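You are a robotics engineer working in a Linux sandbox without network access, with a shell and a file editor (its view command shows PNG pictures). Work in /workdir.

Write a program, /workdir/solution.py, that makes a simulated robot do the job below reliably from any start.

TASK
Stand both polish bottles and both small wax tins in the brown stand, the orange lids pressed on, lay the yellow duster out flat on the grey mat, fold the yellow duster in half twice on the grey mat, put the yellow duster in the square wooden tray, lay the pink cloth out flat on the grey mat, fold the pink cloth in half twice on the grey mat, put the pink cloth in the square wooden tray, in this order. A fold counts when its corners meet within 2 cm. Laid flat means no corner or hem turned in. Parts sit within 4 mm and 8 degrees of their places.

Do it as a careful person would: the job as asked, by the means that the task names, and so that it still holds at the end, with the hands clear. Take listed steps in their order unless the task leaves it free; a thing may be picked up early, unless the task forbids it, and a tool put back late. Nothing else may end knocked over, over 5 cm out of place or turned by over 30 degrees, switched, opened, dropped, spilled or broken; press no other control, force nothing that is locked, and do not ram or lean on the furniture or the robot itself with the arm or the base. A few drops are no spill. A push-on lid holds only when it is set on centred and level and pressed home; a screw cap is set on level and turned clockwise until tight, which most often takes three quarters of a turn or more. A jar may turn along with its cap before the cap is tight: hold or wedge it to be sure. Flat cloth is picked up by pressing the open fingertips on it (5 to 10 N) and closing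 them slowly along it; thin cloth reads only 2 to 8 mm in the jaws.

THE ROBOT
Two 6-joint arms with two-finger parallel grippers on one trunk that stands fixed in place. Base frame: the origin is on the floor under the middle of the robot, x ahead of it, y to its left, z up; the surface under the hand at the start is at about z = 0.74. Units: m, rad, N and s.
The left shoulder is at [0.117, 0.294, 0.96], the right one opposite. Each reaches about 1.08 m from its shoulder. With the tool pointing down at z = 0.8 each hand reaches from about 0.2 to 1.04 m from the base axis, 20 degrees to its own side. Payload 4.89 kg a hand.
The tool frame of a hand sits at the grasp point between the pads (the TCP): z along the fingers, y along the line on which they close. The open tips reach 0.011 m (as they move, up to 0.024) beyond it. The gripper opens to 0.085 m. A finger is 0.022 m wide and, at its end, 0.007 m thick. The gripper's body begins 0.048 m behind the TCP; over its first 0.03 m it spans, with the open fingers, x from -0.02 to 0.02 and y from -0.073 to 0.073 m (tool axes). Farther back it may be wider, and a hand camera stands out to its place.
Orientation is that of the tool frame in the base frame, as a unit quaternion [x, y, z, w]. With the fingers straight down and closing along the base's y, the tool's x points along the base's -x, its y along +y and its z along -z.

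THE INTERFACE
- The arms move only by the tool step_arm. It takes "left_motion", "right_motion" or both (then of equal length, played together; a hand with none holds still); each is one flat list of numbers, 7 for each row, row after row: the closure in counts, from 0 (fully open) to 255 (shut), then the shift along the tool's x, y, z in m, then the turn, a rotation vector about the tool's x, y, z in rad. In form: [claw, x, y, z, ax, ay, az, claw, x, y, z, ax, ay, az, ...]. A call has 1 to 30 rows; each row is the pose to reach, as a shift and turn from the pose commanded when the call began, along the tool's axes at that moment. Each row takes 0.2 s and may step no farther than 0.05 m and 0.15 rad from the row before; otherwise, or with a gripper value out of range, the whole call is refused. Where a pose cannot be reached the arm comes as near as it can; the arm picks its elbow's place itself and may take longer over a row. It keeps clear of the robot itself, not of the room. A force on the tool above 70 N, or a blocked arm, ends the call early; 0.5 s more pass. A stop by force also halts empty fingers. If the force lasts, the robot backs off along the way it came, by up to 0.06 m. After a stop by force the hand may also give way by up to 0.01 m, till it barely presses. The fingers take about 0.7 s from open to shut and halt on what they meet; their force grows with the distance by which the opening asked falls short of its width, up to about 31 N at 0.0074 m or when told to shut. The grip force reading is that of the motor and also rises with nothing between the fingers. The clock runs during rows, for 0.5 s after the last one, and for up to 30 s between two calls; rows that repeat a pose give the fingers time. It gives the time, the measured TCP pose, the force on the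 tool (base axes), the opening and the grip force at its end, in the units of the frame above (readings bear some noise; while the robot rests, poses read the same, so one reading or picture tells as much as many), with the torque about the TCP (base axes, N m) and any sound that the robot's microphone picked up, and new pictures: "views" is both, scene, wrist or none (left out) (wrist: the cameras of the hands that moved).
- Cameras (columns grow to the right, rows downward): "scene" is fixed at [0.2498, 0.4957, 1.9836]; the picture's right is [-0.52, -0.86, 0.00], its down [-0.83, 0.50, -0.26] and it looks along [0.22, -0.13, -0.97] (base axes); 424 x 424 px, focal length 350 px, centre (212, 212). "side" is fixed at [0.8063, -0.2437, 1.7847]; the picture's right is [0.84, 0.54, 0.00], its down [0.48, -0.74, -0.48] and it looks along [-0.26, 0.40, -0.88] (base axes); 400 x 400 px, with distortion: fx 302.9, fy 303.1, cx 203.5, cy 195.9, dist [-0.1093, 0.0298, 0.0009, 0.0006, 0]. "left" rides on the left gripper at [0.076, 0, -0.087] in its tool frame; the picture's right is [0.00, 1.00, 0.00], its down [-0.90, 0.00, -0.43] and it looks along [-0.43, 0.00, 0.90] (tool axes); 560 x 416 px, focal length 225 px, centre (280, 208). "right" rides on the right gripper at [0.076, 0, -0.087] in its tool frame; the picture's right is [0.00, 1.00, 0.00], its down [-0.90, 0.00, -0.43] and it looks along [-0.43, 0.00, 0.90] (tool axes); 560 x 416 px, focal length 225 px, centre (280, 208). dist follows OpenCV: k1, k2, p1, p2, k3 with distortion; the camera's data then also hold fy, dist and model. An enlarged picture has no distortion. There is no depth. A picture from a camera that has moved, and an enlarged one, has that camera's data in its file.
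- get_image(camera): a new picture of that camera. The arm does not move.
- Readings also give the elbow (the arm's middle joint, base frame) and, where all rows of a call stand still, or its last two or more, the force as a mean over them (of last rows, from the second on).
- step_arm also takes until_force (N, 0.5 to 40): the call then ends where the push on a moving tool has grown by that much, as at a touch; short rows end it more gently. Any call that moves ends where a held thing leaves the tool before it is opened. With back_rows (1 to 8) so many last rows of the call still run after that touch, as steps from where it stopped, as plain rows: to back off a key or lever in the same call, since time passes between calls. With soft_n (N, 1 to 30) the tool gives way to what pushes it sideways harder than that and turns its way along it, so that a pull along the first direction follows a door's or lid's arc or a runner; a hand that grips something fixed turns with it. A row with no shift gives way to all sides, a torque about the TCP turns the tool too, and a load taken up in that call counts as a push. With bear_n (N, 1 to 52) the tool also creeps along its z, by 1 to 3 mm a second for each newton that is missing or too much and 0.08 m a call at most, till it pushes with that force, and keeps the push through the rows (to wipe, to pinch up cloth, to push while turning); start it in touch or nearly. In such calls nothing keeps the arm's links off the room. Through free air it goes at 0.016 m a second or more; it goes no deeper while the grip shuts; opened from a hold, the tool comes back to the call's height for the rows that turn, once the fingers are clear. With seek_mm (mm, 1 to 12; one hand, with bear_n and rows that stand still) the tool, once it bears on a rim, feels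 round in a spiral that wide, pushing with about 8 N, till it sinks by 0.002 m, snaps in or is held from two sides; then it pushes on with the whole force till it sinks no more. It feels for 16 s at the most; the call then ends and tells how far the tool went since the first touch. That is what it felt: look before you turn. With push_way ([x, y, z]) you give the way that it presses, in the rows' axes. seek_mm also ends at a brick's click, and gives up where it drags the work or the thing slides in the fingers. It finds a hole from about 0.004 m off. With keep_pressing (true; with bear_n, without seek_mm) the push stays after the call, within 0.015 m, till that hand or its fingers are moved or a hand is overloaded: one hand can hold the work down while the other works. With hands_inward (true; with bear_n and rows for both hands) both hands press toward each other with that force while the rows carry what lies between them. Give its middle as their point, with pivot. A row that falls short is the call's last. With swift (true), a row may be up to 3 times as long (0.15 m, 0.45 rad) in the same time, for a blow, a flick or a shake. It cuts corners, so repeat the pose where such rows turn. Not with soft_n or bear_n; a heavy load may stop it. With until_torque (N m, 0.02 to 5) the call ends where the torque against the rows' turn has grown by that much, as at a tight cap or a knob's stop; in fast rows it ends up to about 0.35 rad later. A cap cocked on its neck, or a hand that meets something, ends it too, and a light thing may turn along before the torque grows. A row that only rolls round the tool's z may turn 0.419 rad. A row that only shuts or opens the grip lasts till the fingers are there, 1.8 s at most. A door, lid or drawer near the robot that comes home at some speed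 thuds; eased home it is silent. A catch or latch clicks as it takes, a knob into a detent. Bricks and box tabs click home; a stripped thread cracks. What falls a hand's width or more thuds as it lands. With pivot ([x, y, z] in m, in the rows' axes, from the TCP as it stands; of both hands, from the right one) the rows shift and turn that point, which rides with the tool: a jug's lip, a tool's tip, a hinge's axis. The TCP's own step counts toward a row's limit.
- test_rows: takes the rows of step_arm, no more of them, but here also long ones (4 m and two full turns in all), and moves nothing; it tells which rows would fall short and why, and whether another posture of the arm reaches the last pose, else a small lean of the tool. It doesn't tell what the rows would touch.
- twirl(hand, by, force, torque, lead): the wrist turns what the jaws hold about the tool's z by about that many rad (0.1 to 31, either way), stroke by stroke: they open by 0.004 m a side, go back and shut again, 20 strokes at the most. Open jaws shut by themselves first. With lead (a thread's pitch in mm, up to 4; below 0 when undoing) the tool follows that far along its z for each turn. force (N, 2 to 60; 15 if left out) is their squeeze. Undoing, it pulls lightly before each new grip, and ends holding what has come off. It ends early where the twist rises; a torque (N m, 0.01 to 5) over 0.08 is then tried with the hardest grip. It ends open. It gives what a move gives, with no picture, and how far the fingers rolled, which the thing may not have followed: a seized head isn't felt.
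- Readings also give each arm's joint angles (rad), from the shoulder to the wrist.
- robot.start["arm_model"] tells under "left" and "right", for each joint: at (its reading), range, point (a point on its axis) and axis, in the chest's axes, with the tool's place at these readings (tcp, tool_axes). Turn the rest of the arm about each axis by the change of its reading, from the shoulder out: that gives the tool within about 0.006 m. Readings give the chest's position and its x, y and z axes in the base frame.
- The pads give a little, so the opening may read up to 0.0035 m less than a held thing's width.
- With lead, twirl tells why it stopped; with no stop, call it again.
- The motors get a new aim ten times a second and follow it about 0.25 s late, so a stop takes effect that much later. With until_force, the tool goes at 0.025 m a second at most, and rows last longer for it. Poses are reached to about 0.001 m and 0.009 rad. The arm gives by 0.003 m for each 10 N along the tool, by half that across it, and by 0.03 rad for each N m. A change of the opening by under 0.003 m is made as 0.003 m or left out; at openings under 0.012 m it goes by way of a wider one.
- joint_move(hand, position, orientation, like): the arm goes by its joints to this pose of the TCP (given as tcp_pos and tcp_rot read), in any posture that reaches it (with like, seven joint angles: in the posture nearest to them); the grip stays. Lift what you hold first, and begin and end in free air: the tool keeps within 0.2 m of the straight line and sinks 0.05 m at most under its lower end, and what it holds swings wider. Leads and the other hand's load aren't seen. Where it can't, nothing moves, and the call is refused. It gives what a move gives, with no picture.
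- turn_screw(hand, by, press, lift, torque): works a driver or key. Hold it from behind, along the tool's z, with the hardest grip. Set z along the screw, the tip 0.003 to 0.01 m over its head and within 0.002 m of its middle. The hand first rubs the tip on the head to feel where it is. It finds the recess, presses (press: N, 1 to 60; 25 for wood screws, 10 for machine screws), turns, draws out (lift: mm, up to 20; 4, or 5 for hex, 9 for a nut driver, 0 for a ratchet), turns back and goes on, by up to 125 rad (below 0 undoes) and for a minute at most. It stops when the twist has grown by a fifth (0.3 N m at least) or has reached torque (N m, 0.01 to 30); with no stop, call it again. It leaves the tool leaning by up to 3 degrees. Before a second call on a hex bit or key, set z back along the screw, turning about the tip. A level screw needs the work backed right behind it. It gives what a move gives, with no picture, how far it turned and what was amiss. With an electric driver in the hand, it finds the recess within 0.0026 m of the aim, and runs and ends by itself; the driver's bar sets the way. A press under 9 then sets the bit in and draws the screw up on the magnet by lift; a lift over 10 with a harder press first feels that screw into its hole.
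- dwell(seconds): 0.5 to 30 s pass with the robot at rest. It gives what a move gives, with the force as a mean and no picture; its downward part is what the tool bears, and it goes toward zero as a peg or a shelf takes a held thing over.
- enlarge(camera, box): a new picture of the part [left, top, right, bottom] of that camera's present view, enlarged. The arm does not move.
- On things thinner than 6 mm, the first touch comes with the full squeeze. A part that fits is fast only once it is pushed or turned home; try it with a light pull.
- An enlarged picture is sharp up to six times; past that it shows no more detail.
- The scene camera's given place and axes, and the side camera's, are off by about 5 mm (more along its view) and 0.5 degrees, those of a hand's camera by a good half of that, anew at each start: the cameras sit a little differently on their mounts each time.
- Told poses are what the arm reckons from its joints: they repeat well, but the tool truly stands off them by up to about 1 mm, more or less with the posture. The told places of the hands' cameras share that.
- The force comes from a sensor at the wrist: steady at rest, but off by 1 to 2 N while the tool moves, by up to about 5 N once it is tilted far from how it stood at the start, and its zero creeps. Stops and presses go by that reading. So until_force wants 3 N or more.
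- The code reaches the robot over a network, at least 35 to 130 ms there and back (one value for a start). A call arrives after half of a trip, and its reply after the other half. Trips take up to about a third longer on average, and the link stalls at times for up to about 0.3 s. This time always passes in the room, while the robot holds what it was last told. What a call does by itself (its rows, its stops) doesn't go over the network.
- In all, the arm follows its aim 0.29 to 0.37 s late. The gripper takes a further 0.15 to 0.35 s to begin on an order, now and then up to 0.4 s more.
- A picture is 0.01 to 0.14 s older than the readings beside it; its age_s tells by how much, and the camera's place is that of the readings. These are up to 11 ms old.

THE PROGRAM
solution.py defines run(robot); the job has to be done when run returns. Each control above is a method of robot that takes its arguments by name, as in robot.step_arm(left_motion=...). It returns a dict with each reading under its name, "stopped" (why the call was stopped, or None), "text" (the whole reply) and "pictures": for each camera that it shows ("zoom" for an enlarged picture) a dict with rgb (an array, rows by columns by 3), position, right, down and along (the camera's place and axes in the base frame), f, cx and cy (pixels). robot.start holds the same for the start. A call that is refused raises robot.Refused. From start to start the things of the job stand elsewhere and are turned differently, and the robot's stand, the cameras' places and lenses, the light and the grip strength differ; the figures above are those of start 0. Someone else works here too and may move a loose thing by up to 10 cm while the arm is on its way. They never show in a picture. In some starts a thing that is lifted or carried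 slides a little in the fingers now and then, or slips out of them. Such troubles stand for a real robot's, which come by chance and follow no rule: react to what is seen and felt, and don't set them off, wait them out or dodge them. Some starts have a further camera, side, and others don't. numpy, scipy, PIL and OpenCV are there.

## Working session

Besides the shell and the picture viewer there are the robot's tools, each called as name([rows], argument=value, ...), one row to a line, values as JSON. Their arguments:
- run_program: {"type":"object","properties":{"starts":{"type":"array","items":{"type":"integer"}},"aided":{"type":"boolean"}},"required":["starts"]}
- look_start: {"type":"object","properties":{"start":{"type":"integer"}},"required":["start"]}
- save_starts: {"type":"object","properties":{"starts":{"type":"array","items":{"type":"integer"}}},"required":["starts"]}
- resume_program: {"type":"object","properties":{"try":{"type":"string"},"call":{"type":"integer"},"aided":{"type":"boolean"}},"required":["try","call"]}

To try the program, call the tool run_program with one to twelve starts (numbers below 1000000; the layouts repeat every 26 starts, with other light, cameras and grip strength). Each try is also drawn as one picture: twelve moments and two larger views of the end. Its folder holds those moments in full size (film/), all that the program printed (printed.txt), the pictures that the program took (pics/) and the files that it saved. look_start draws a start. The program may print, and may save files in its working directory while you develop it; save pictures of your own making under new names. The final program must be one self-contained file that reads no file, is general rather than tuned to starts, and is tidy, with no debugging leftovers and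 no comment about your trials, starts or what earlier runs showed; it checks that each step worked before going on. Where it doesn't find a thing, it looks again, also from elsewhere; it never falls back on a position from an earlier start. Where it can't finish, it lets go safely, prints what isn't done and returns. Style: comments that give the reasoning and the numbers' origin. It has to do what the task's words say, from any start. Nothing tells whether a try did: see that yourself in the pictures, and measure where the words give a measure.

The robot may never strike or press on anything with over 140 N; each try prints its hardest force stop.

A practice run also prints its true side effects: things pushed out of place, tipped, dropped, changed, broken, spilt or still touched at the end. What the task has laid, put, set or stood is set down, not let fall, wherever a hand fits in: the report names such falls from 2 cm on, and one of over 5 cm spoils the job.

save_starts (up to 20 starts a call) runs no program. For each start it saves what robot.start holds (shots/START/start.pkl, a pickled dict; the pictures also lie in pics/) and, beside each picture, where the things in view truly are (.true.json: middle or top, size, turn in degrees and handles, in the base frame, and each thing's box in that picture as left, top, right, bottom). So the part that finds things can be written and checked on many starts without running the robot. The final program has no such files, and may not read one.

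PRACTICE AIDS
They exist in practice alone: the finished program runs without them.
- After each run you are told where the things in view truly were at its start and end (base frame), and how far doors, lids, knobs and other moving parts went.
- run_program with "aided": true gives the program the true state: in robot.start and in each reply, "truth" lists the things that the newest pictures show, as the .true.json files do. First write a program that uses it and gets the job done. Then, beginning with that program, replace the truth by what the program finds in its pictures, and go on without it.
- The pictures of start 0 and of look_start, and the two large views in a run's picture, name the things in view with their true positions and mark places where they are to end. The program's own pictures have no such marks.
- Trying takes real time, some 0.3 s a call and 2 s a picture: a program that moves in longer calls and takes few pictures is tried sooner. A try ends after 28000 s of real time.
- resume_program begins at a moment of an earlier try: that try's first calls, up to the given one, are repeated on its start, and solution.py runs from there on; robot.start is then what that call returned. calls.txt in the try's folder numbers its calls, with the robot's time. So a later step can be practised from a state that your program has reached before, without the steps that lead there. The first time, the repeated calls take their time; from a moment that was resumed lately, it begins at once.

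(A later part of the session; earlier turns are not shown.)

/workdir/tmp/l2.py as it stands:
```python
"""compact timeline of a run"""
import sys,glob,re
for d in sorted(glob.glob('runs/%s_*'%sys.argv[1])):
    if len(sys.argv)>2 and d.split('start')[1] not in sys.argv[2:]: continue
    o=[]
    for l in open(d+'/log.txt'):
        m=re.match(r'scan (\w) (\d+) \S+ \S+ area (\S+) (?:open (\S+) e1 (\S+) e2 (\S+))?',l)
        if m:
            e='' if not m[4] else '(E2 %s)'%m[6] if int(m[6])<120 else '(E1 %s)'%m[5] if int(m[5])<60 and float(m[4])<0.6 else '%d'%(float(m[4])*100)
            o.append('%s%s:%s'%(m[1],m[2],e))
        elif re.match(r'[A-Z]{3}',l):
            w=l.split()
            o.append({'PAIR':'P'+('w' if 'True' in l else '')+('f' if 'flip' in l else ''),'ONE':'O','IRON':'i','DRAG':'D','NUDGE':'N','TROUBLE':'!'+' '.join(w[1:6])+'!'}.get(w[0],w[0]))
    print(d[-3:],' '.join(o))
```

```bash
cd /workdir && ls runs | tail -15 && export PYTHONPATH=$PYTHONPATH:tmp && python tmp/l2.py 078 2>&1 | cut -c1-260 | head -150
```

```text
077_start220
077_start227
077_start231
078_start234
078_start235
078_start236
078_start238
078_start239
078_start241
078_start242
078_start244
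078_start245
078_start252
078_start253
078_start254
234 HASTE CLOTH y1:23 O y2:26 N y3:71 Pw y4:96 D y5:99 D y6:98 FOLD1 y7:(E1 16) FOLD2 y8:(E2 23) SHIFT y9:(E2 23) STOW y10:(E2 21) DONE CLOTH p1:23 O p2:37 P p3:45 Pf p4:52 P p5:70 Pw !a hand fell short of! p6:30 O p7:48 Pf p8:64 P p9:71 P p10:95 D p11:97 i p1
235 HASTE CLOTH y1:20 O y2:37 P y3:42 P y4:65 Pw y5:97 D y6:98 i y7:71 Pw y8:97 FOLD1 y9:(E1 21) FOLD2 y10:(E2 29) SHIFT y11:(E2 28) STOW y12:(E2 20) DONE CLOTH p1:24 O !a pinch caught too little! p2:28 O p3:56 Pw p4:99 FOLD1 p5:(E1 8) FOLD2 p6:(E2 33) SHIFT p
236 HASTE CLOTH y1:24 O y2:32 Pf y3:47 N y4:48 Pw y5:97 D y6:100 N y7:99 N Pw y8:96 D y9:98 FOLD1 y10:(E1 12) FOLD2 y11:(E2 19) SHIFT y12:(E2 17) STOW y13:(E2 13) DONE CLOTH p1:32 O p2:35 N p3:35 P p4:37 O p5:35 N p6:37 O p7:43 P p8:68 Pf p9:89 D p10:90 i i i 
238 HASTE CLOTH y1:19 O y2:17 O y3:46 Pw y4:72 P y5:97 D y6:98 D y7:99 i y8:99 D y9:98 i y10:98 P y11:95 i y12:95 Pf y13:89 D y14:89 D y15:96 D y16:95 N y17:96 FOLD1 y18:(E1 23) FOLD2 y19:(E2 34) SHIFT y20:(E2 33) STOW y21:(E2 16) DONE CLOTH p1:26 O p2:41 Pf p
239 HASTE CLOTH y1:21 O y2:22 P y3:43 Pf y4:95 D y5:97 N y6:98 FOLD1 y7:(E1 24) FOLD2 y8:(E2 53) SHIFT y9:(E2 53) STOW y10:(E2 19) DONE CLOTH p1:23 O p2:41 P p3:38 Pw p4:41 N p5:66 P p6:86 D p7:90 i i i p8:88 i p9:90 P !a pinch caught too little! p10:87 Pwf p1
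241 HASTE CLOTH y1:18 O y2:24 P y3:74 Pw y4:97 D y5:98 i y6:98 FOLD1 y7:(E1 10) FOLD2 y8:(E2 19) UNFOLD O y9:56 P y10:68 P y11:99 FOLD1 y12:(E1 10) FOLD2 y13:(E2 44) UNFOLD O y14:(E1 19) P y15:88 Pw y16:98 FOLD1 y17:(E1 8) FOLD2 y18:(E2 48) UNFOLD O y19:37 P F
242 HASTE CLOTH y1:19 O y2:35 N y3:36 Pw y4:54 Pw !a pinch caught too little! y5:53 P y6:87 D y7:99 D y8:99 N y9:99 FOLD1 y10:(E1 21) FOLD2 y11:(E2 29) SHIFT y12:(E2 26) STOW y13:(E2 15) DONE CLOTH p1:28 O p2:62 Pf p3:99 D p4:100 i p5:100 FOLD1 p6:(E1 28) FOLD
244 HASTE !stopped in row 12 (right! CLOTH y1:18 O y2:34 N y3:36 P y4:88 D y5:97 D y6:99 FOLD1 y7:(E1 9) FOLD2 y8:(E2 31) SHIFT y9:(E2 32) STOW !a pinch caught too little! y10:(E2 32) STOW y11:(E2 37) DONE CLOTH p1:26 O p2:42 P p3:65 P p4:97 D p5:98 i p6:99 Pw
245 HASTE CLOTH y1:18 O y2:34 N y3:36 P y4:70 Pw y5:98 FOLD1 y6:(E1 9) FOLD2 y7:(E2 17) SHIFT y8:(E2 17) STOW y9:(E2 16) DONE CLOTH p1:24 O p2:23 O p3:40 P !a hand fell short of! p4:23 P p5:65 P p6:83 D p7:83 i i i i i p8:95 i p9:95 FOLD1 p10:(E1 9) FOLD2 p11:
252 HASTE !the lid is not where! CLOTH y1:18 O y2:31 O y3:45 P y4:70 Pf y5:72 Pw y6:98 FOLD1 y7:(E1 11) FOLD2 y8:(E2 18) UNFOLD O y9:(E2 66) O y10:23 N y11:23 O !a pinch caught too little! y12:23 O y13:(E1 45) P y14:33 O y15:47 P y16:94 D y17:97 D y18:96 D y19
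253 HASTE CLOTH y1:17 O y2:36 P y3:99 FOLD1 y4:(E1 11) FOLD2 y5:(E2 29) SHIFT y6:(E2 30) STOW y7:(E2 37) DONE CLOTH p1:30 O p2:71 P p3:98 D p4:100 FOLD1 p5:(E1 10) FOLD2 p6:(E2 26) SHIFT p7:(E2 26) STOW p8:(E2 20) DONE
254 HASTE !the lid is not where! CLOTH y1:19 O y2:(E1 58) O y3:24 O y4:25 N y5:28 P y6:90 D y7:97 D y8:96 D y9:97 i y10:97 FOLD1 y11:(E1 11) FOLD2 y12:(E2 25) UNFOLD O y13:42 N y14:46 Pf y15:76 P y16:89 D y17:93 D y18:97 i y19:97 Pw y20:98 D y21:99 i y22:99 Pw
```

```bash
cd /workdir && cat src/60_cloth.py
```

```text
# ---------------------------------------------------------------------------------------------
# The tray
# ---------------------------------------------------------------------------------------------
TRAY_HALF = np.array([0.125, 0.1225])
TRAY_FLOOR, TRAY_RIM = TABLE_Z + 0.007, TABLE_Z + 0.035


class Tray:
    def __init__(self, rig):
        self.rig = rig
        self.middle, self.along = rig.mat + [0.18, -0.4], None      # where to look first
        self.level = TRAY_FLOOR     # on which the next cloth comes to lie

    def find(self):
        rig = self.rig
        for shift in ((0, 0), (0, 0), (-0.12, 0), (0, 0.15), (0, 0), (0, 0)):
            centre = self.middle + shift
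            rig.travel({LEFT: rig.park(LEFT), RIGHT: rig.vantage(RIGHT, centre, 0.42, heading(RIGHT, centre))}, JAW, hold=2)
            if self.seen_in(rig.look_at(RIGHT, centre, 0.24, TRAY_RIM), centre) and dist(self.middle, centre) < 0.05:
                return
        raise Trouble('the tray was not found')

    def seen_in(self, view, near):
        """Takes the tray's place from its wooden rim in a view of the right hand, if it shows."""
        red, blue, _ = view.chroma(self.rig.grey[RIGHT])
        grid = Grid(near, 0.26, 0.002)
        found = find_box(grid, grid.draw(view, (red > 0.04) * (blue < -0.17) * view.free(), TRAY_RIM), TRAY_HALF, 0.007)
        if found:
            self.middle, self.along = found
            self.rig.keep_clear_of('tray', self.middle, self.along, TRAY_HALF, TRAY_RIM)
        return bool(found)

    def depth(self, points):
        """How far points lie within the tray's outer edge; below 0 outside it."""
        local = (np.asarray(points) - self.middle) @ np.array([self.along, across(self.along)]).T
        return (TRAY_HALF - np.abs(local)).min(axis=-1)

    @contextmanager
    def entered(self):
        """For moves that are laid out to pass over its rim."""
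        self.rig.boxes.pop('tray')
        try:
            yield
        finally:
            self.rig.keep_clear_of('tray', self.middle, self.along, TRAY_HALF, TRAY_RIM)


# ---------------------------------------------------------------------------------------------
# One cloth, from its heap to the tray
# ---------------------------------------------------------------------------------------------
HEAP, FLAT, STRIP, PACKET = range(4)
STAGES = ('not laid flat', 'not folded', 'folded only once', 'not in the tray')
INSET_GRIP = 0.014      # a finger is 22 mm wide, so this far from a corner it is wholly on the hem
BACKWARD = 1.1          # the fingers' lean on the way down at which a fold's layers come to lie even
SPARING = 0.048         # the jaws leave a lasting bend, which this far from a corner does not curl it


def doubt(excess, scale):
    """1 while a measure keeps within its limit, falling off as it exceeds it."""
    return float(np.exp(-(max(excess, 0) / scale) ** 2))


def harm(curl):
    """What a curled corner does to a fold if it ends on top: from 15 mm on, enough to spoil it."""
    return (max(curl - 0.007, 0) / 0.007) ** 2


def cleanness(scan, grip):
    """How likely the inner finger is to meet a single layer there, and the outer one bare ground."""
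    def spots(runs):
        return np.array([grip.xy + s * grip.inward + t * across(grip.inward) for s in runs for t in (-0.009, 0, 0.009)])

    inner, outer = spots(np.linspace(-0.004, 0.024, 7)), spots((-0.024, -0.018))
    on_cloth = scan.grid.read(scan.mask, inner)
    if on_cloth.mean() < 0.6:
        return 0.0
    low = doubt(np.percentile(scan.grid.read(scan.height, inner)[on_cloth], 85) - 0.006, 0.008)
    return (0.15 + 0.85 * low) * (1 - 0.7 * scan.grid.read(scan.mask, outer).mean())


def corner_grip(scan, corner, sense):
    """The best grip, with its worth, on the hem that runs on from a tip along the outline (sense 1)
    or against it. It goes near the tip only if the hem is covered or bent farther on."""
    arm = corner.arms[sense < 0]
    options = [(0.2, edge_grip(corner.xy + INSET_GRIP / np.tan(min(corner.angle, np.pi / 2) / 2) * arm, sense * across(arm)))]
    for run, liking in ((SPARING, 1.0), (0.7 * SPARING, 0.6)):
        index = (corner.index + sense * round(run / STEP)) % len(scan.outline)
        straight = doubt(0.6 - scan.inward[index] @ across(sense * arm), 0.2)
        options.append((liking * straight, edge_grip(scan.outline[index], scan.inward[index])))
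    return max(((liking * (0.01 + cleanness(scan, grip)), grip) for liking, grip in options), key=lambda option: option[0])


def rank_pairs(scan, hung_from):
    """Pairs of grips for two hands, as (worth, grips, whether they span a whole hem, how far apart
    the hands may get).

    Hung from two neighbouring corners the cloth falls flat. Hung from any fair length of one
    hem it shows the opposite hem with both its corners. Two tips at random only spread it a little.
    A hem lies lower than a fold; also, folds run toward the place that the cloth last hung from.
    """
    count = len(scan.outline)
    tips = {corner.index: corner for corner in scan.corners}
    spots = sorted(set(tips) | {i for i in range(0, count, 5) if all(abs(wrap(i - k, count)) > 7 for k in tips)})

    grips, clean = {}, {}
    for i, sense in itertools.product(spots, (1, -1)):
        grip = edge_grip(scan.outline[i], scan.inward[i])
        sparing = all(abs(wrap(i - k, count)) * STEP > 0.8 * SPARING for k, tip in tips.items() if tip.merit > 0.1)
        clean[i, sense], grips[i, sense] = (corner_grip(scan, tips[i], sense) if i in tips
                                            else (cleanness(scan, grip) * (1 if sparing else 0.2), grip))
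    pairs = []
    for a, b in itertools.permutations(spots, 2):
        steps, span, apart = (b - a) % count, dist(*scan.outline[[a, b]]), dist(grips[a, 1].xy, grips[b, -1].xy)
        if apart < 0.09 or not 0.1 < span < LONG + 0.025 or steps > count / 2:
            continue
        along = unit(scan.outline[b] - scan.outline[a])
        bow = (scan.stretch(a, steps) - scan.outline[a]) @ across(along)
        low = doubt(np.mean(scan.stretch(a, steps, scan.rim) > 0.0065) - 0.2, 0.3)
        ray = (scan.outline[a] + scan.outline[b]) / 2 - hung_from
        if np.linalg.norm(ray) > 0.15 and unit(ray) @ across(along) < -0.55:
            low = max(low, 0.6)
        # An outward bulge hides a corner; an inward one may be just a pleat in the hem.
        one_hem = low * doubt(-bow.min() - 0.012, 0.018) * doubt(bow.max() - 0.015, 0.03)
        merits = [tips[i].merit if i in tips else 0 for i in (a, b)]
        both = merits[0] * merits[1]
        between = any(c.merit > 0.4 and 0 < (c.index - a) % count < steps for c in scan.corners)
        whole = both * max(one_hem, 0.0 if between else 0.55)
        part = (1 - both) * max(one_hem, 0.25 * (a in tips and b in tips)) * (span + 0.1 * sum(merits))
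        single = clean[a, 1] * clean[b, -1]
        taut = whole > 0.3 and span > SHORT - 0.014
        width = apart if taut else min(apart + (0.2 if whole > 0.3 else 0.08), LONG - max(span - apart, 2 * INSET_GRIP))
        pairs.append((whole * single ** 0.5 + part * single ** 0.2, (grips[a, 1], grips[b, -1]), whole > 0.3, max(width, apart)))
    return pairs


class Cloth:
    def __init__(self, rig, hands, tray, fabric):
        self.rig, self.hands, self.tray, self.fabric = rig, hands, tray, fabric
        self.place = rig.mat + [-0.03, 0.42]    # where to look first: the bench left of the mat
        # Places for the flat, the halved and the quartered cloth that both arms reach with ease.
        self.site = self.near((0.55, 0), LONG / 2 + 0.04)
        self.strip_site = self.near((0.62, 0), (0.17, 0.11))
        self.packet_site = self.near((0.58, 0), 0.11)
        self.hung_from = self.place
        self.hangs_by_one = 0       # in a row
        self.missed = []            # grips that have failed on the cloth as it lies now
        self.dragged, self.ironed = [], []      # the flaws treated since it was last laid down
        self.repairs, self.slid = 0, False      # since then
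        self.hangs_in_vain = 0      # of a cloth that lay open already
        self.open_rounds = 0        # spent on it in that state since the last fold
        # Directions from the folded cloth's middle, which turn along with it.
        self.open_sides = []        # for each fold, to the free hems
        self.curls = []             # to the corners of the strip's upper layer, with their curl
        self.shifts, self.misfits = 0, []       # since it was last pinched
        self.haste = 0.0            # by how much more a fold may be off, as time runs out
        self.stage = HEAP
        self.count = 0; V['name'] = fabric.name; self.truth = None  # dev

    def run(self, aim, deadline):
        """Each round looks at the cloth and takes it a stage on, or back to the start if it lies badly.

        Starting over takes some 15 rounds. So as the time aimed at draws near, by the pace so far,
        a poorer fold is let pass rather than none being finished.
        """
        began, setbacks = time.time(), 0    # setbacks in a row
        self.locate()
        for rounds in itertools.count(1):
            now = time.time()
            if now > deadline or setbacks >= 20:
                raise Trouble('the %s is %s' % (self.fabric.name, STAGES[self.stage]))
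            self.haste = np.interp(rounds * (aim - now) / (now - began + 1), (16, 26, 40, 75), (0.04, 0.01, 0.003, 0))
            self.haste = V.get('haste', self.haste)  # dev
            try:
                if self.advance(self.scan()):
                    return
                setbacks = 0
            except (Trouble, ValueError, IndexError, cv2.error) as trouble:     # an odd shape may defeat a measurement
                note('TROUBLE', trouble, '' if isinstance(trouble, Trouble) else __import__('traceback').format_exc())  # dev
                setbacks += 1
                if setbacks % 5 == 0:
                    self.stage = HEAP
                self.hands.let_go(self.site)

    def advance(self, scan):
        """Takes the step that the cloth's state calls for. True once it lies folded in the tray."""
        if self.tray.depth(scan.outline).max() > 0:
            if self.is_stowed(scan):
                if self.misfits[-1] > 0.024:
                    print('The corners of the %s may be over 2 cm apart.' % self.fabric.name)
                return True
            self.take_out(scan)
        elif self.stage >= STRIP and self.is_packet(scan):
            self.stage = PACKET
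            self.finish(scan)
        elif self.stage in (FLAT, STRIP) and self.open_sides and self.is_strip(scan):
            self.stage = STRIP
            self.fold_again(scan)
        elif self.is_flat(scan):
            self.fold_once(scan)
        elif self.open_sides and scan.area < 0.6 * SHORT * LONG:
            self.unfold(scan)
        else:
            self.stage = HEAP
            self.flatten(scan)
        return False

    def near(self, wish, margin):
        """The place, that far inside the mat, which is nearest to the one wished for."""
        return np.clip(wish, self.rig.mat - MAT_HALF + margin, self.rig.mat + MAT_HALF - margin)

    # ----- seeing

    def locate(self):
        """Finds the cloth in a wide view, trying further places if it is not where it was left."""
        rig = self.rig
        bench = Grid(rig.mat + BENCH.mean(axis=0), (BENCH[1] - BENCH[0]) / 2 + [0.05, 0], 0.004)
        for centre in (self.place, rig.mat, rig.mat + [-0.1, 0.35], rig.mat + [0.1, 0.3], rig.mat + [0, -0.35]):
            hand = self.watcher(centre)
            rig.travel({hand: rig.vantage(hand, centre, 0.55, heading(hand, centre))}, JAW, hold=1)
            view = rig.look(hand)
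            colour = bench.draw(view, self.fabric.colour(*view.chroma(rig.grey[hand])) * view.free(), MAT_Z + 0.01)
            if (colour > 0.5).sum() * bench.cell ** 2 > 0.006:      # a tight heap covers twice that
                self.place = bench.points()[largest_patch(colour > 0.5)[0]].mean(axis=0)
                return
        raise Trouble('the %s was not found' % self.fabric.name)

    def watcher(self, xy):
        """The hand that looks at this place; the other one is sent out of the way."""
        hand, other = HANDS if xy[1] > self.rig.mat[1] - MAT_HALF[1] else HANDS[::-1]
        if dist(self.rig.pose(other)[:3], self.rig.park(other)[:3]) > 0.01:
            self.rig.travel({other: self.rig.park(other)}, JAW)
        return hand

    def frame(self, hand):
        """The middle and half the size of a box round the cloth, from where the hand stands."""
        view, grid = self.rig.look(hand), Grid(self.place, 0.36, 0.003)
        colour = grid.draw(view, self.fabric.colour(*view.chroma(self.rig.grey[hand])) * view.free(), MAT_Z + 0.005)
        outline = grid.xy(largest_patch((colour > 0.5) & self.rig.on_bench(grid.points(), 0.05))[1])
        return (outline.max(axis=0) + outline.min(axis=0)) / 2, np.ptp(outline, axis=0) / 2 + 0.025

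    def views(self, hand):
        """Four views, a quarter of their height apart, give the heights to about a millimetre."""
        rig, views, half = self.rig, [], None
        for _ in range(3):
            rig.travel({hand: rig.vantage(hand, self.place, 0.5, 0.0, (0, min(0, rig.corner[1] - 0.3 - self.place[1]) - 0.07))}, JAW, hold=2)
            centre, half = self.frame(hand)
            moved, self.place = dist(centre, self.place), centre
            if moved < 0.07:
                break
        height = np.clip(3.3 * half.max(), 0.36, 0.5)
        aside = min(0, rig.corner[1] - 0.3 - self.place[1])     # room for the arm by the wall
        farthest = rig.vantage(hand, self.place, height, 0.0, (0.12 * height, aside))
        for k, step in enumerate(0.14 * height * np.array([(-0.85, -1), (-1.85, 0), (-0.85, 1), (0, 0)])):
            goal = within_reach(hand, shifted(farthest, step))
            if rig.clearance({hand: goal}) > 0.005:
                if k or dist(goal[:3], rig.pose(hand)[:3]) > 0.03:
                    rig.travel({hand: goal}, JAW, hold=2)
                views.append(rig.look_at(hand, self.place, half + 0.01))
        if len(views) < 2:
            raise Trouble('no two views are to be had')
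        return views, half

    def scan(self):
        for _ in range(3):
            with suppress(Trouble):
                hand = self.watcher(self.place)
                views, half = self.views(hand)
                floor = TRAY_FLOOR if self.tray.depth(self.place) > 0 else MAT_Z
                scan = Scan(views, self.rig.grey[hand], self.fabric, self.place, half + 0.025, floor)
                # Cut off by the frame, it has been moved between the views.
                if np.all(np.abs(scan.outline - self.place) < half - 0.004) and scan.area > 0.006:
                    self.place = scan.middle
                    self.record(scan, hand)  # dev
                    return scan
                note('  badscan', half, np.abs(scan.outline - self.place).max(axis=0), scan.area)  # dev
< truncated lines 278-494 >
...'marks', []))), 0, 0, 0, 0)); self.marks = []  # dev
        self.ironed += done
        return bool(done)

    def bring_near(self, scan):
        """Slides the cloth to the site, well on the mat and within reach of both hands."""
        note('NUDGE', (self.site - scan.middle).round(3))  # dev
        if dist(scan.middle, self.site) < 0.015 or not self.slide(scan, self.site - scan.middle):
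            self.spread(scan)

    # ----- folding

    def is_strip(self, scan):
        """Halved, the cloth is 157 mm wide at both ends, and 293 mm long. An offset of its layers
        adds half of itself to the width, and all of itself to the length."""
        free, leeway = scan.side(self.open_sides[0]), self.haste / 2
        note('  strip', round(scan.hems[free].length, 3), [round(scan.breadth(free, end), 3) for end in scan.hems[free].ends], [round(dist(scan.tips[k].xy, scan.hems[k].ends[0]), 3) for k in (free, free - 3)])  # dev
        return (0.45 < scan.area / (SHORT * LONG) < 0.56
                and 0.275 < scan.hems[free].length < 0.302 + self.fabric.fringe + leeway
                and all(abs(scan.breadth(free, end) - 0.157) < 0.008 + leeway for end in scan.hems[free].ends)
                and all(dist(scan.tips[k].xy, scan.hems[k].ends[0]) < 0.017 + leeway for k in (free, free - 3)))

    def is_packet(self, scan):
        return len(self.open_sides) == 2 and 0.21 < scan.area / (SHORT * LONG) < 0.3

    def misfit(self, scan):
        """An estimate, good to some 5 mm, of how far apart the quartered cloth's corners lie.

        The top layer's corner and the outermost edges can be seen. What one layer has too much of,
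        its other half lacks: from the folds the two add up to 312 mm across the first fold, and
        across the second to 288 mm for the inner layer and 281 mm for the outer one, which goes
        round it. A tip that stands above the rest is propped up by a curled corner under it.
        """
        first, second = (scan.side(side) for side in self.open_sides)
        k = first if (first - second) % 4 == 1 else second
        top = scan.top_corner(k)
        width, length = (scan.breadth(side, scan.hems[k].ends[0]) for side in (first, second))
        top_width, top_length = (scan.hems[side - 2].depth(top) - scan.fabric.fringe / 2 for side in (first, second))
        spread = np.hypot(length - min(top_length, 0.281 - top_length, 0.288 - length), 0.6 * (width - min(top_width, 0.312 - width)))
        raised_by = max(scan.tips[k].height - np.median(scan.height[scan.mask]), 0)
        note('  misfit', [round(x * 1000) for x in (length, top_length, width, top_width, raised_by)], round(1000 * (spread + raised_by) + 2), 'haste', round(self.haste * 1000))  # dev
        return spread + raised_by + 0.002

    def corners_meet(self, scan, leeway=0.0):
        """By the mean of all looks since the folded cloth was last pinched."""
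        self.misfits.append(self.misfit(scan))
        return np.mean(self.misfits) < 0.0185 + self.haste + leeway

    def is_stowed(self, scan):
        """Taking the second cloth out again might disturb the first, so it is given more leeway."""
        return (self.stage == PACKET and self.is_packet(scan) and self.tray.depth(scan.outline).min() > 0.002
                and self.corners_meet(scan, 0.002 if self.tray.level == TRAY_FLOOR else 0.005))

    def halving(self, grips, length, wish, handicap):
        """The best way to hang the cloth by pleats on its middle line, so that its halves of this
        length hang level, and to lay it down on the mat, if possible at the place wished for.

        Bent from hanging to lying, each layer would gain 6 mm on the one below. Fingers that point
        backward bend it the other way first, which makes up for that, but takes much room.
        """
        width, curve = dist(*(grip.xy for grip in grips)), lay_curve(length, 0.1)

        def options(tip):
            for pull in way(np.array([0, 2, 3, 4, 6]) * np.pi / 4).T:
                margin = (LONG / 4 + 0.015) * np.abs(pull) + (width / 2 + 0.035) * np.abs(across(pull))
                sites = {tuple(self.near(wish + shift, margin)) for shift in itertools.product((-0.1, -0.05, 0, 0.05), (0, 0.08))}
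                for site, order in itertools.product(sorted(sites), (grips, grips[::-1])):
                    line = self.line(curve, pull, site + (length / 2 - 0.13) * pull)
                    for more, plan in self.hands.hangs(dict(zip(HANDS, order)), curve, width, line, pull, tip):
                        yield more + 3 * dist(site, wish) + 0.5 * max(pull[0], 0) + handicap(plan), plan

        return next(filter(None, (self.hands.easiest(options(tip)) for tip in (BACKWARD, 0.95, 0.7, 0.0))), None)

    def fold_once(self, scan):
        """Both hands pinch up the middles of the long hems, which leaves the wider strip. It is best
        laid down sideways, since the second fold needs it lying lengthwise.

        The half that leads comes to lie below. Of the other one, the far corner will end on top.
        """
        k = int(scan.hems[1].length + scan.hems[3].length > scan.hems[0].length + scan.hems[2].length)
        grips = [Grip(hem.at(hem.length / 2) + INSET_GRIP * hem.inward, hem.along, 0.046, pleat=PLEAT) for hem in scan.hems[k::2]]
        curls = [(tip.xy - scan.middle, tip.curl) for tip in scan.tips]

        def handicap(plan):
            upper = sorted((turned(side, plan.turn)[0], harm(curl)) for side, curl in curls if not plan.leads(side))
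            harms = [value for _, value in upper]
            return 2 * min(harms) + (min(harms[-1] - min(harms), 1) if abs(plan.pull[0]) < 0.1 else 1.5)

        plan = self.on_mat(scan.outline, 0.004) and self.halving(grips, LONG / 2 - 0.018, self.strip_site, handicap)
        if not plan or (dist(scan.middle, self.site) > 0.06 and max(np.hypot(*q[4:]) for q in plan.starts.values()) > 0.3):
            return self.bring_near(scan)
        self.stage, self.open_sides, self.open_rounds = FLAT, [], 0
        self.curls = [(side, curl) for side, curl in curls if not plan.leads(side)]
        note('FOLD1', 'tip', plan.tip, 'curls', [round(c * 1000) for _, c in curls], 'upper', [round(c * 1000) for _, c in self.curls], plan.pull.round(2), round(plan.turn, 2), [q[4:].round(2) for q in plan.starts.values()])  # dev
        self.hang(scan, plan)

    def fold_again(self, scan):
        """The same across the strip, with the hands abreast: only so is there room for them 10 cm apart.

        A pleat of two layers that is crushed squeezes the inner one out by 2 to 3 cm. So this one is
        gathered in two strokes, till its crown stands above the pads, which are 38 mm long.
        """
        free = scan.side(self.open_sides[0])
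        grips = [Grip(hem.at(hem.length / 2) + inset * hem.inward, hem.along, 0.08, least=FOUR_LAYERS, hump=0.05)
                 for hem, inset in ((scan.hems[free], 0.02), (scan.hems[free - 2], 0.028))]
        length = (scan.hems[free].length - grips[0].gap - grips[0].hump) / 2
        least = min(harm(curl) for _, curl in self.curls)

        def plan_at(site, turn):
            """The fold as it would be with the strip put there, and by how much it could be bettered."""
            def on_top(plan):
                return min((plan.leads(turned(side, turn)), harm(curl)) for side, curl in self.curls)[1] - least

            moved = [replace(grip, xy=site + turned(grip.xy - scan.middle, turn), inward=turned(grip.inward, turn)) for grip in grips]
            plan = self.halving(moved, length, self.packet_site, lambda plan: 2 * on_top(plan))
            return plan, min(on_top(plan), 1.5) + 8 * (BACKWARD - plan.tip) if plan else np.inf

        plan, excess = plan_at(scan.middle, 0.0)
        if excess > 0.5 and (self.shifts < 2 or not plan):
            lengthwise = wrap(np.pi / 2 - bearing(scan.hems[free].inward), np.pi)
            turns = sorted((lengthwise, lengthwise - np.pi * np.sign(lengthwise)), key=lambda turn: 0.15 * abs(turn) + max(
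                (turned(side, turn)[0], harm(curl)) for side, curl in self.curls)[1])
            sites = [self.near(self.strip_site + step, (0.16, 0.09)) for step in ((0, -0.02), (-0.04, -0.02), (0.04, -0.02), (0, 0.05))]
            others = []
            for turn, site in itertools.product(turns, sites[self.shifts % 4:] + sites[:self.shifts % 4]):
                others.append((plan_at(site, turn)[1], site, turn))
                if others[-1][0] < 0.2 and self.place_anew(scan, site, turn):
                    return
            if any(self.place_anew(scan, site, turn) for other, site, turn in sorted(others, key=lambda option: option[0])
                   if other < excess - 0.3):
                return
        if not plan:
            raise Trouble('no second fold is within reach')
        note('FOLD2', 'tip', plan.tip, 'excess', round(excess, 1), plan.pull.round(2), round(plan.turn, 2), [q[4:].round(2) for q in plan.starts.values()])  # dev
        self.hang(scan, plan)
        self.place += grips[0].hump * plan.pull

    def place_anew(self, scan, goal, turn):
        """Turns and slides the folded cloth under two fingertips; its layers cling and go as one.
        False if that is out of reach."""
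        plan = self.hands.easiest(option for k in range(8) for option in self.hands.slides(
            Grip(scan.middle, way(k * np.pi / 8), 0.07, 5), goal - scan.middle, turn))
        if plan:
            note('SHIFT', list(plan.starts), (goal - scan.middle).round(3), round(turn, 2))  # dev
            self.show(scan, plan)  # dev
            self.shifts += 1
            self.hands.drag(plan)
            self.place = goal
            self.turn_marks(turn)
        return bool(plan)

    # ----- putting it away

    def finish(self, scan):
        """If its corners meet, the quartered cloth is slid before the tray and drawn in over the rim,
        which pulls its layers taut. Hung up and laid down again, they would shift."""
        if len(self.missed) > 2 or self.shifts > 6 or not self.corners_meet(scan, 0.002 * bool(self.misfits or self.missed)):
            return self.unfold(scan)
        tray = self.tray
        tray.find()
        ridge = scan.hems[scan.side(-self.open_sides[1])]
        pull = max(way(bearing(tray.along) + np.arange(4) * np.pi / 2).T, key=lambda axis: -axis[1])
        # At the end of the arms' reach the cloth keeps to the tray's near side.
        stretch = min(dist(SHOULDER[hand][:2], tray.middle - 0.2 * pull) for hand in HANDS) - 0.9
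        lane = tray.middle - np.clip(stretch, 0, 0.018) * across(pull)
        start = self.near(tray.middle - 0.27 * pull - np.clip(stretch, 0, 0.04) * across(pull), 0.095)
        turn = wrap(bearing(pull) - bearing(-ridge.inward))
        ahead, aside = turned(start - scan.middle, -bearing(pull))
        if abs(turn) < 0.15 and abs(ahead) < 0.05 and abs(aside) < 0.02 and self.on_mat(scan.outline, -0.01):
            note('STOW')  # dev
            self.stow(scan, ridge, lane, pull, turn)
        elif not self.place_anew(scan, start, turn):
            raise Trouble('the folded %s is out of reach' % self.fabric.name)

    def stow(self, scan, ridge, lane, pull, turn):
        """Draws the cloth by its second fold. Pinched 26 mm deep, that stands up in the jaws with all
        four layers: 8 mm less catches the outer layer alone, 8 mm more bunches them.

        The fingertips pass 17 mm over the rim. The first cloth is drawn on till the open fingers
        are 8 mm short of the far wall. The second is laid down as soon as it is in, so that it is
        not dragged over the first.
        """
        grip = edge_grip(ridge.at(ridge.length / 2), ridge.inward, 0.026 + 0.003 * len(self.missed), tilt=-0.08, least=FOUR_LAYERS)
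        high, low = TRAY_RIM + 0.017, self.tray.level + RELEASE_Z
        if self.tray.level == TRAY_FLOOR:
            curve = [(-0.14, high), (0, high), (0.05, high - 0.005), (0.078, low)]
        else:
            curve = [(-0.14, high), (-0.09, high + 0.005), (-0.03, high + 0.03), (0.005, high + 0.025), (0.035, low)]

        def options():
            for hand in HANDS:
                for start in self.hands.pinch_poses(hand, grip):
                    path = [pose(lane + run * pull, z, start[3] + turn) for run, z in curve]
                    yield 0, Plan({hand: grip}, {hand: start}, {hand: path[:-1]}, {hand: path[-1:]}, pull, turn)

        with self.tray.entered():
            plan = self.hands.easiest(options())
            if not plan:
                raise Trouble('the way to the tray is out of reach')
            self.pinch(scan, plan)
            self.turn_marks(turn)
            self.hands.go(plan.up, 0.012)
            self.place = self.hung_from = self.tray.middle
            self.hands.go(plan.down, 0.005, until_force=6)
            self.hands.release(plan)

    # ----- starting over

    def unfold(self, scan):
        """Takes a strip by the hem of its upper layer. Anything else is pinched from above, which
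        catches the uppermost layer alone if it is done well away from the edges."""
        self.stage = HEAP
        free = scan.hems[scan.side(self.open_sides[0])]
        note('UNFOLD', round(free.length, 3))  # dev
        grips = [self.adapted(edge_grip(free.at(run), free.inward, BLADE + 0.005), True) for run in (SPARING, free.length - SPARING)]
        plan = free.length > 0.25 and len(self.missed) < 4 and self.hands.easiest(
            (handicap + 1.5 * plan.leads(free.inward), plan)
            for handicap, plan in self.hangs_by_two(grips, LONG - BLADE, dist(grips[0].xy, grips[1].xy)))
        if plan:
            return self.hang(scan, plan)
        corner = scan.outline[np.argmax(scan.outline @ (sum(self.open_sides) + 0.1 * self.hands.chance.normal(size=2)))]
        self.spread_by_one(scan, self.top_grips(corner + 0.08 * unit(scan.middle - corner), scan.middle) + self.single_grips(scan))

    def top_grips(self, spot, middle):
        """Light pinches from above; firmer after each miss."""
        return [Grip(spot, turned(unit(middle - spot), angle), 0.05, min(5 + len(self.missed), 9))
                for angle in np.array([0, 1, -1, 2]) * np.pi / 4]

    def take_out(self, scan):
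        """Brings the cloth back from the tray or its rim, by a pinch that keeps 45 mm off the rim."""
        self.stage = HEAP
        note('TAKEOUT')  # dev
        self.tray.find()
        inside = cv2.erode(scan.mask.astype(np.uint8), np.ones((25, 25), np.uint8)) > 0
        spots = scan.grid.points()[inside if inside.any() else scan.mask]
        aim = scan.middle + 0.02 * sum(self.open_sides) + 0.008 * self.hands.chance.normal(size=2)
        spot = spots[np.argmin(np.linalg.norm(spots - aim, axis=1) + 20 * np.maximum(0.045 - np.abs(self.tray.depth(spots) - 0.004), 0))]
        with self.tray.entered():
            self.spread_by_one(scan, self.top_grips(spot, scan.middle))
```

```bash
cd /workdir && export PYTHONPATH=$PYTHONPATH:tmp && python tmp/l2.py 078 2>&1 | cut -c1-900; grep -h HASTE runs/078_*/log.txt
```

```text
234 HASTE CLOTH y1:23 O y2:26 N y3:71 Pw y4:96 D y5:99 D y6:98 FOLD1 y7:(E1 16) FOLD2 y8:(E2 23) SHIFT y9:(E2 23) STOW y10:(E2 21) DONE CLOTH p1:23 O p2:37 P p3:45 Pf p4:52 P p5:70 Pw !a hand fell short of! p6:30 O p7:48 Pf p8:64 P p9:71 P p10:95 D p11:97 i p12:98 P p13:98 D p14:96 i p15:96 Pf FAILED
235 HASTE CLOTH y1:20 O y2:37 P y3:42 P y4:65 Pw y5:97 D y6:98 i y7:71 Pw y8:97 FOLD1 y9:(E1 21) FOLD2 y10:(E2 29) SHIFT y11:(E2 28) STOW y12:(E2 20) DONE CLOTH p1:24 O !a pinch caught too little! p2:28 O p3:56 Pw p4:99 FOLD1 p5:(E1 8) FOLD2 p6:(E2 33) SHIFT p7:(E2 31) STOW p8:(E2 15) DONE
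236 HASTE CLOTH y1:24 O y2:32 Pf y3:47 N y4:48 Pw y5:97 D y6:100 N y7:99 N Pw y8:96 D y9:98 FOLD1 y10:(E1 12) FOLD2 y11:(E2 19) SHIFT y12:(E2 17) STOW y13:(E2 13) DONE CLOTH p1:32 O p2:35 N p3:35 P p4:37 O p5:35 N p6:37 O p7:43 P p8:68 Pf p9:89 D p10:90 i i i p11:98 D p12:98 i p13:98 Pf FAILED
238 HASTE CLOTH y1:19 O y2:17 O y3:46 Pw y4:72 P y5:97 D y6:98 D y7:99 i y8:99 D y9:98 i y10:98 P y11:95 i y12:95 Pf y13:89 D y14:89 D y15:96 D y16:95 N y17:96 FOLD1 y18:(E1 23) FOLD2 y19:(E2 34) SHIFT y20:(E2 33) STOW y21:(E2 16) DONE CLOTH p1:26 O p2:41 Pf p3:71 P p4:99 FOLD1 p5:(E1 9) FOLD2 FAILED
239 HASTE CLOTH y1:21 O y2:22 P y3:43 Pf y4:95 D y5:97 N y6:98 FOLD1 y7:(E1 24) FOLD2 y8:(E2 53) SHIFT y9:(E2 53) STOW y10:(E2 19) DONE CLOTH p1:23 O p2:41 P p3:38 Pw p4:41 N p5:66 P p6:86 D p7:90 i i i p8:88 i p9:90 P !a pinch caught too little! p10:87 Pwf p11:96 FOLD1 p12:(E1 14) FOLD2 p13:(E2 23) SHIFT p14:(E2 21) STOW FAILED
241 HASTE CLOTH y1:18 O y2:24 P y3:74 Pw y4:97 D y5:98 i y6:98 FOLD1 y7:(E1 10) FOLD2 y8:(E2 19) UNFOLD O y9:56 P y10:68 P y11:99 FOLD1 y12:(E1 10) FOLD2 y13:(E2 44) UNFOLD O y14:(E1 19) P y15:88 Pw y16:98 FOLD1 y17:(E1 8) FOLD2 y18:(E2 48) UNFOLD O y19:37 P FAILED CLOTH FAILED
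242 HASTE CLOTH y1:19 O y2:35 N y3:36 Pw y4:54 Pw !a pinch caught too little! y5:53 P y6:87 D y7:99 D y8:99 N y9:99 FOLD1 y10:(E1 21) FOLD2 y11:(E2 29) SHIFT y12:(E2 26) STOW y13:(E2 15) DONE CLOTH p1:28 O p2:62 Pf p3:99 D p4:100 i p5:100 FOLD1 p6:(E1 28) FOLD2 p7:(E2 67) SHIFT p8:(E2 68) STOW p9:(E2 35) DONE
244 HASTE !stopped in row 12 (right! CLOTH y1:18 O y2:34 N y3:36 P y4:88 D y5:97 D y6:99 FOLD1 y7:(E1 9) FOLD2 y8:(E2 31) SHIFT y9:(E2 32) STOW !a pinch caught too little! y10:(E2 32) STOW y11:(E2 37) DONE CLOTH p1:26 O p2:42 P p3:65 P p4:97 D p5:98 i p6:99 Pw p7:96 D p8:97 D p9:98 FOLD1 p10:(E1 25) FOLD2 p11:(E2 34) SHIFT p12:(E2 35) STOW !a pinch caught too little! p13:(E2 41) STOW p14:(E2 51) DONE
245 HASTE CLOTH y1:18 O y2:34 N y3:36 P y4:70 Pw y5:98 FOLD1 y6:(E1 9) FOLD2 y7:(E2 17) SHIFT y8:(E2 17) STOW y9:(E2 16) DONE CLOTH p1:24 O p2:23 O p3:40 P !a hand fell short of! p4:23 P p5:65 P p6:83 D p7:83 i i i i i p8:95 i p9:95 FOLD1 p10:(E1 9) FOLD2 p11:(E2 12) SHIFT p12:(E2 12) STOW p13:(E2 20) DONE
252 HASTE !the lid is not where! CLOTH y1:18 O y2:31 O y3:45 P y4:70 Pf y5:72 Pw y6:98 FOLD1 y7:(E1 11) FOLD2 y8:(E2 18) UNFOLD O y9:(E2 66) O y10:23 N y11:23 O !a pinch caught too little! y12:23 O y13:(E1 45) P y14:33 O y15:47 P y16:94 D y17:97 D y18:96 D y19:96 i i y20:97 P y21:96 D y22:99 FOLD1 y23:(E1 9) FOLD2 FAILED CLOTH FAILED
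253 HASTE CLOTH y1:17 O y2:36 P y3:99 FOLD1 y4:(E1 11) FOLD2 y5:(E2 29) SHIFT y6:(E2 30) STOW y7:(E2 37) DONE CLOTH p1:30 O p2:71 P p3:98 D p4:100 FOLD1 p5:(E1 10) FOLD2 p6:(E2 26) SHIFT p7:(E2 26) STOW p8:(E2 20) DONE
254 HASTE !the lid is not where! CLOTH y1:19 O y2:(E1 58) O y3:24 O y4:25 N y5:28 P y6:90 D y7:97 D y8:96 D y9:97 i y10:97 FOLD1 y11:(E1 11) FOLD2 y12:(E2 25) UNFOLD O y13:42 N y14:46 Pf y15:76 P y16:89 D y17:93 D y18:97 i y19:97 Pw y20:98 D y21:99 i y22:99 Pwf y23:95 D y24:95 i y25:95 i y26:95 FOLD1 y27:(E1 45) SHIFT y28:(E1 44) SHIFT FAILED CLOTH FAILED
HASTE 0.04
HASTE 0.04
HASTE 0.04
HASTE 0.04
HASTE 0.04
HASTE 0.0
HASTE 0.04
HASTE 0.04
HASTE 0.04
HASTE 0.0
HASTE 0.04
HASTE 0.0
```

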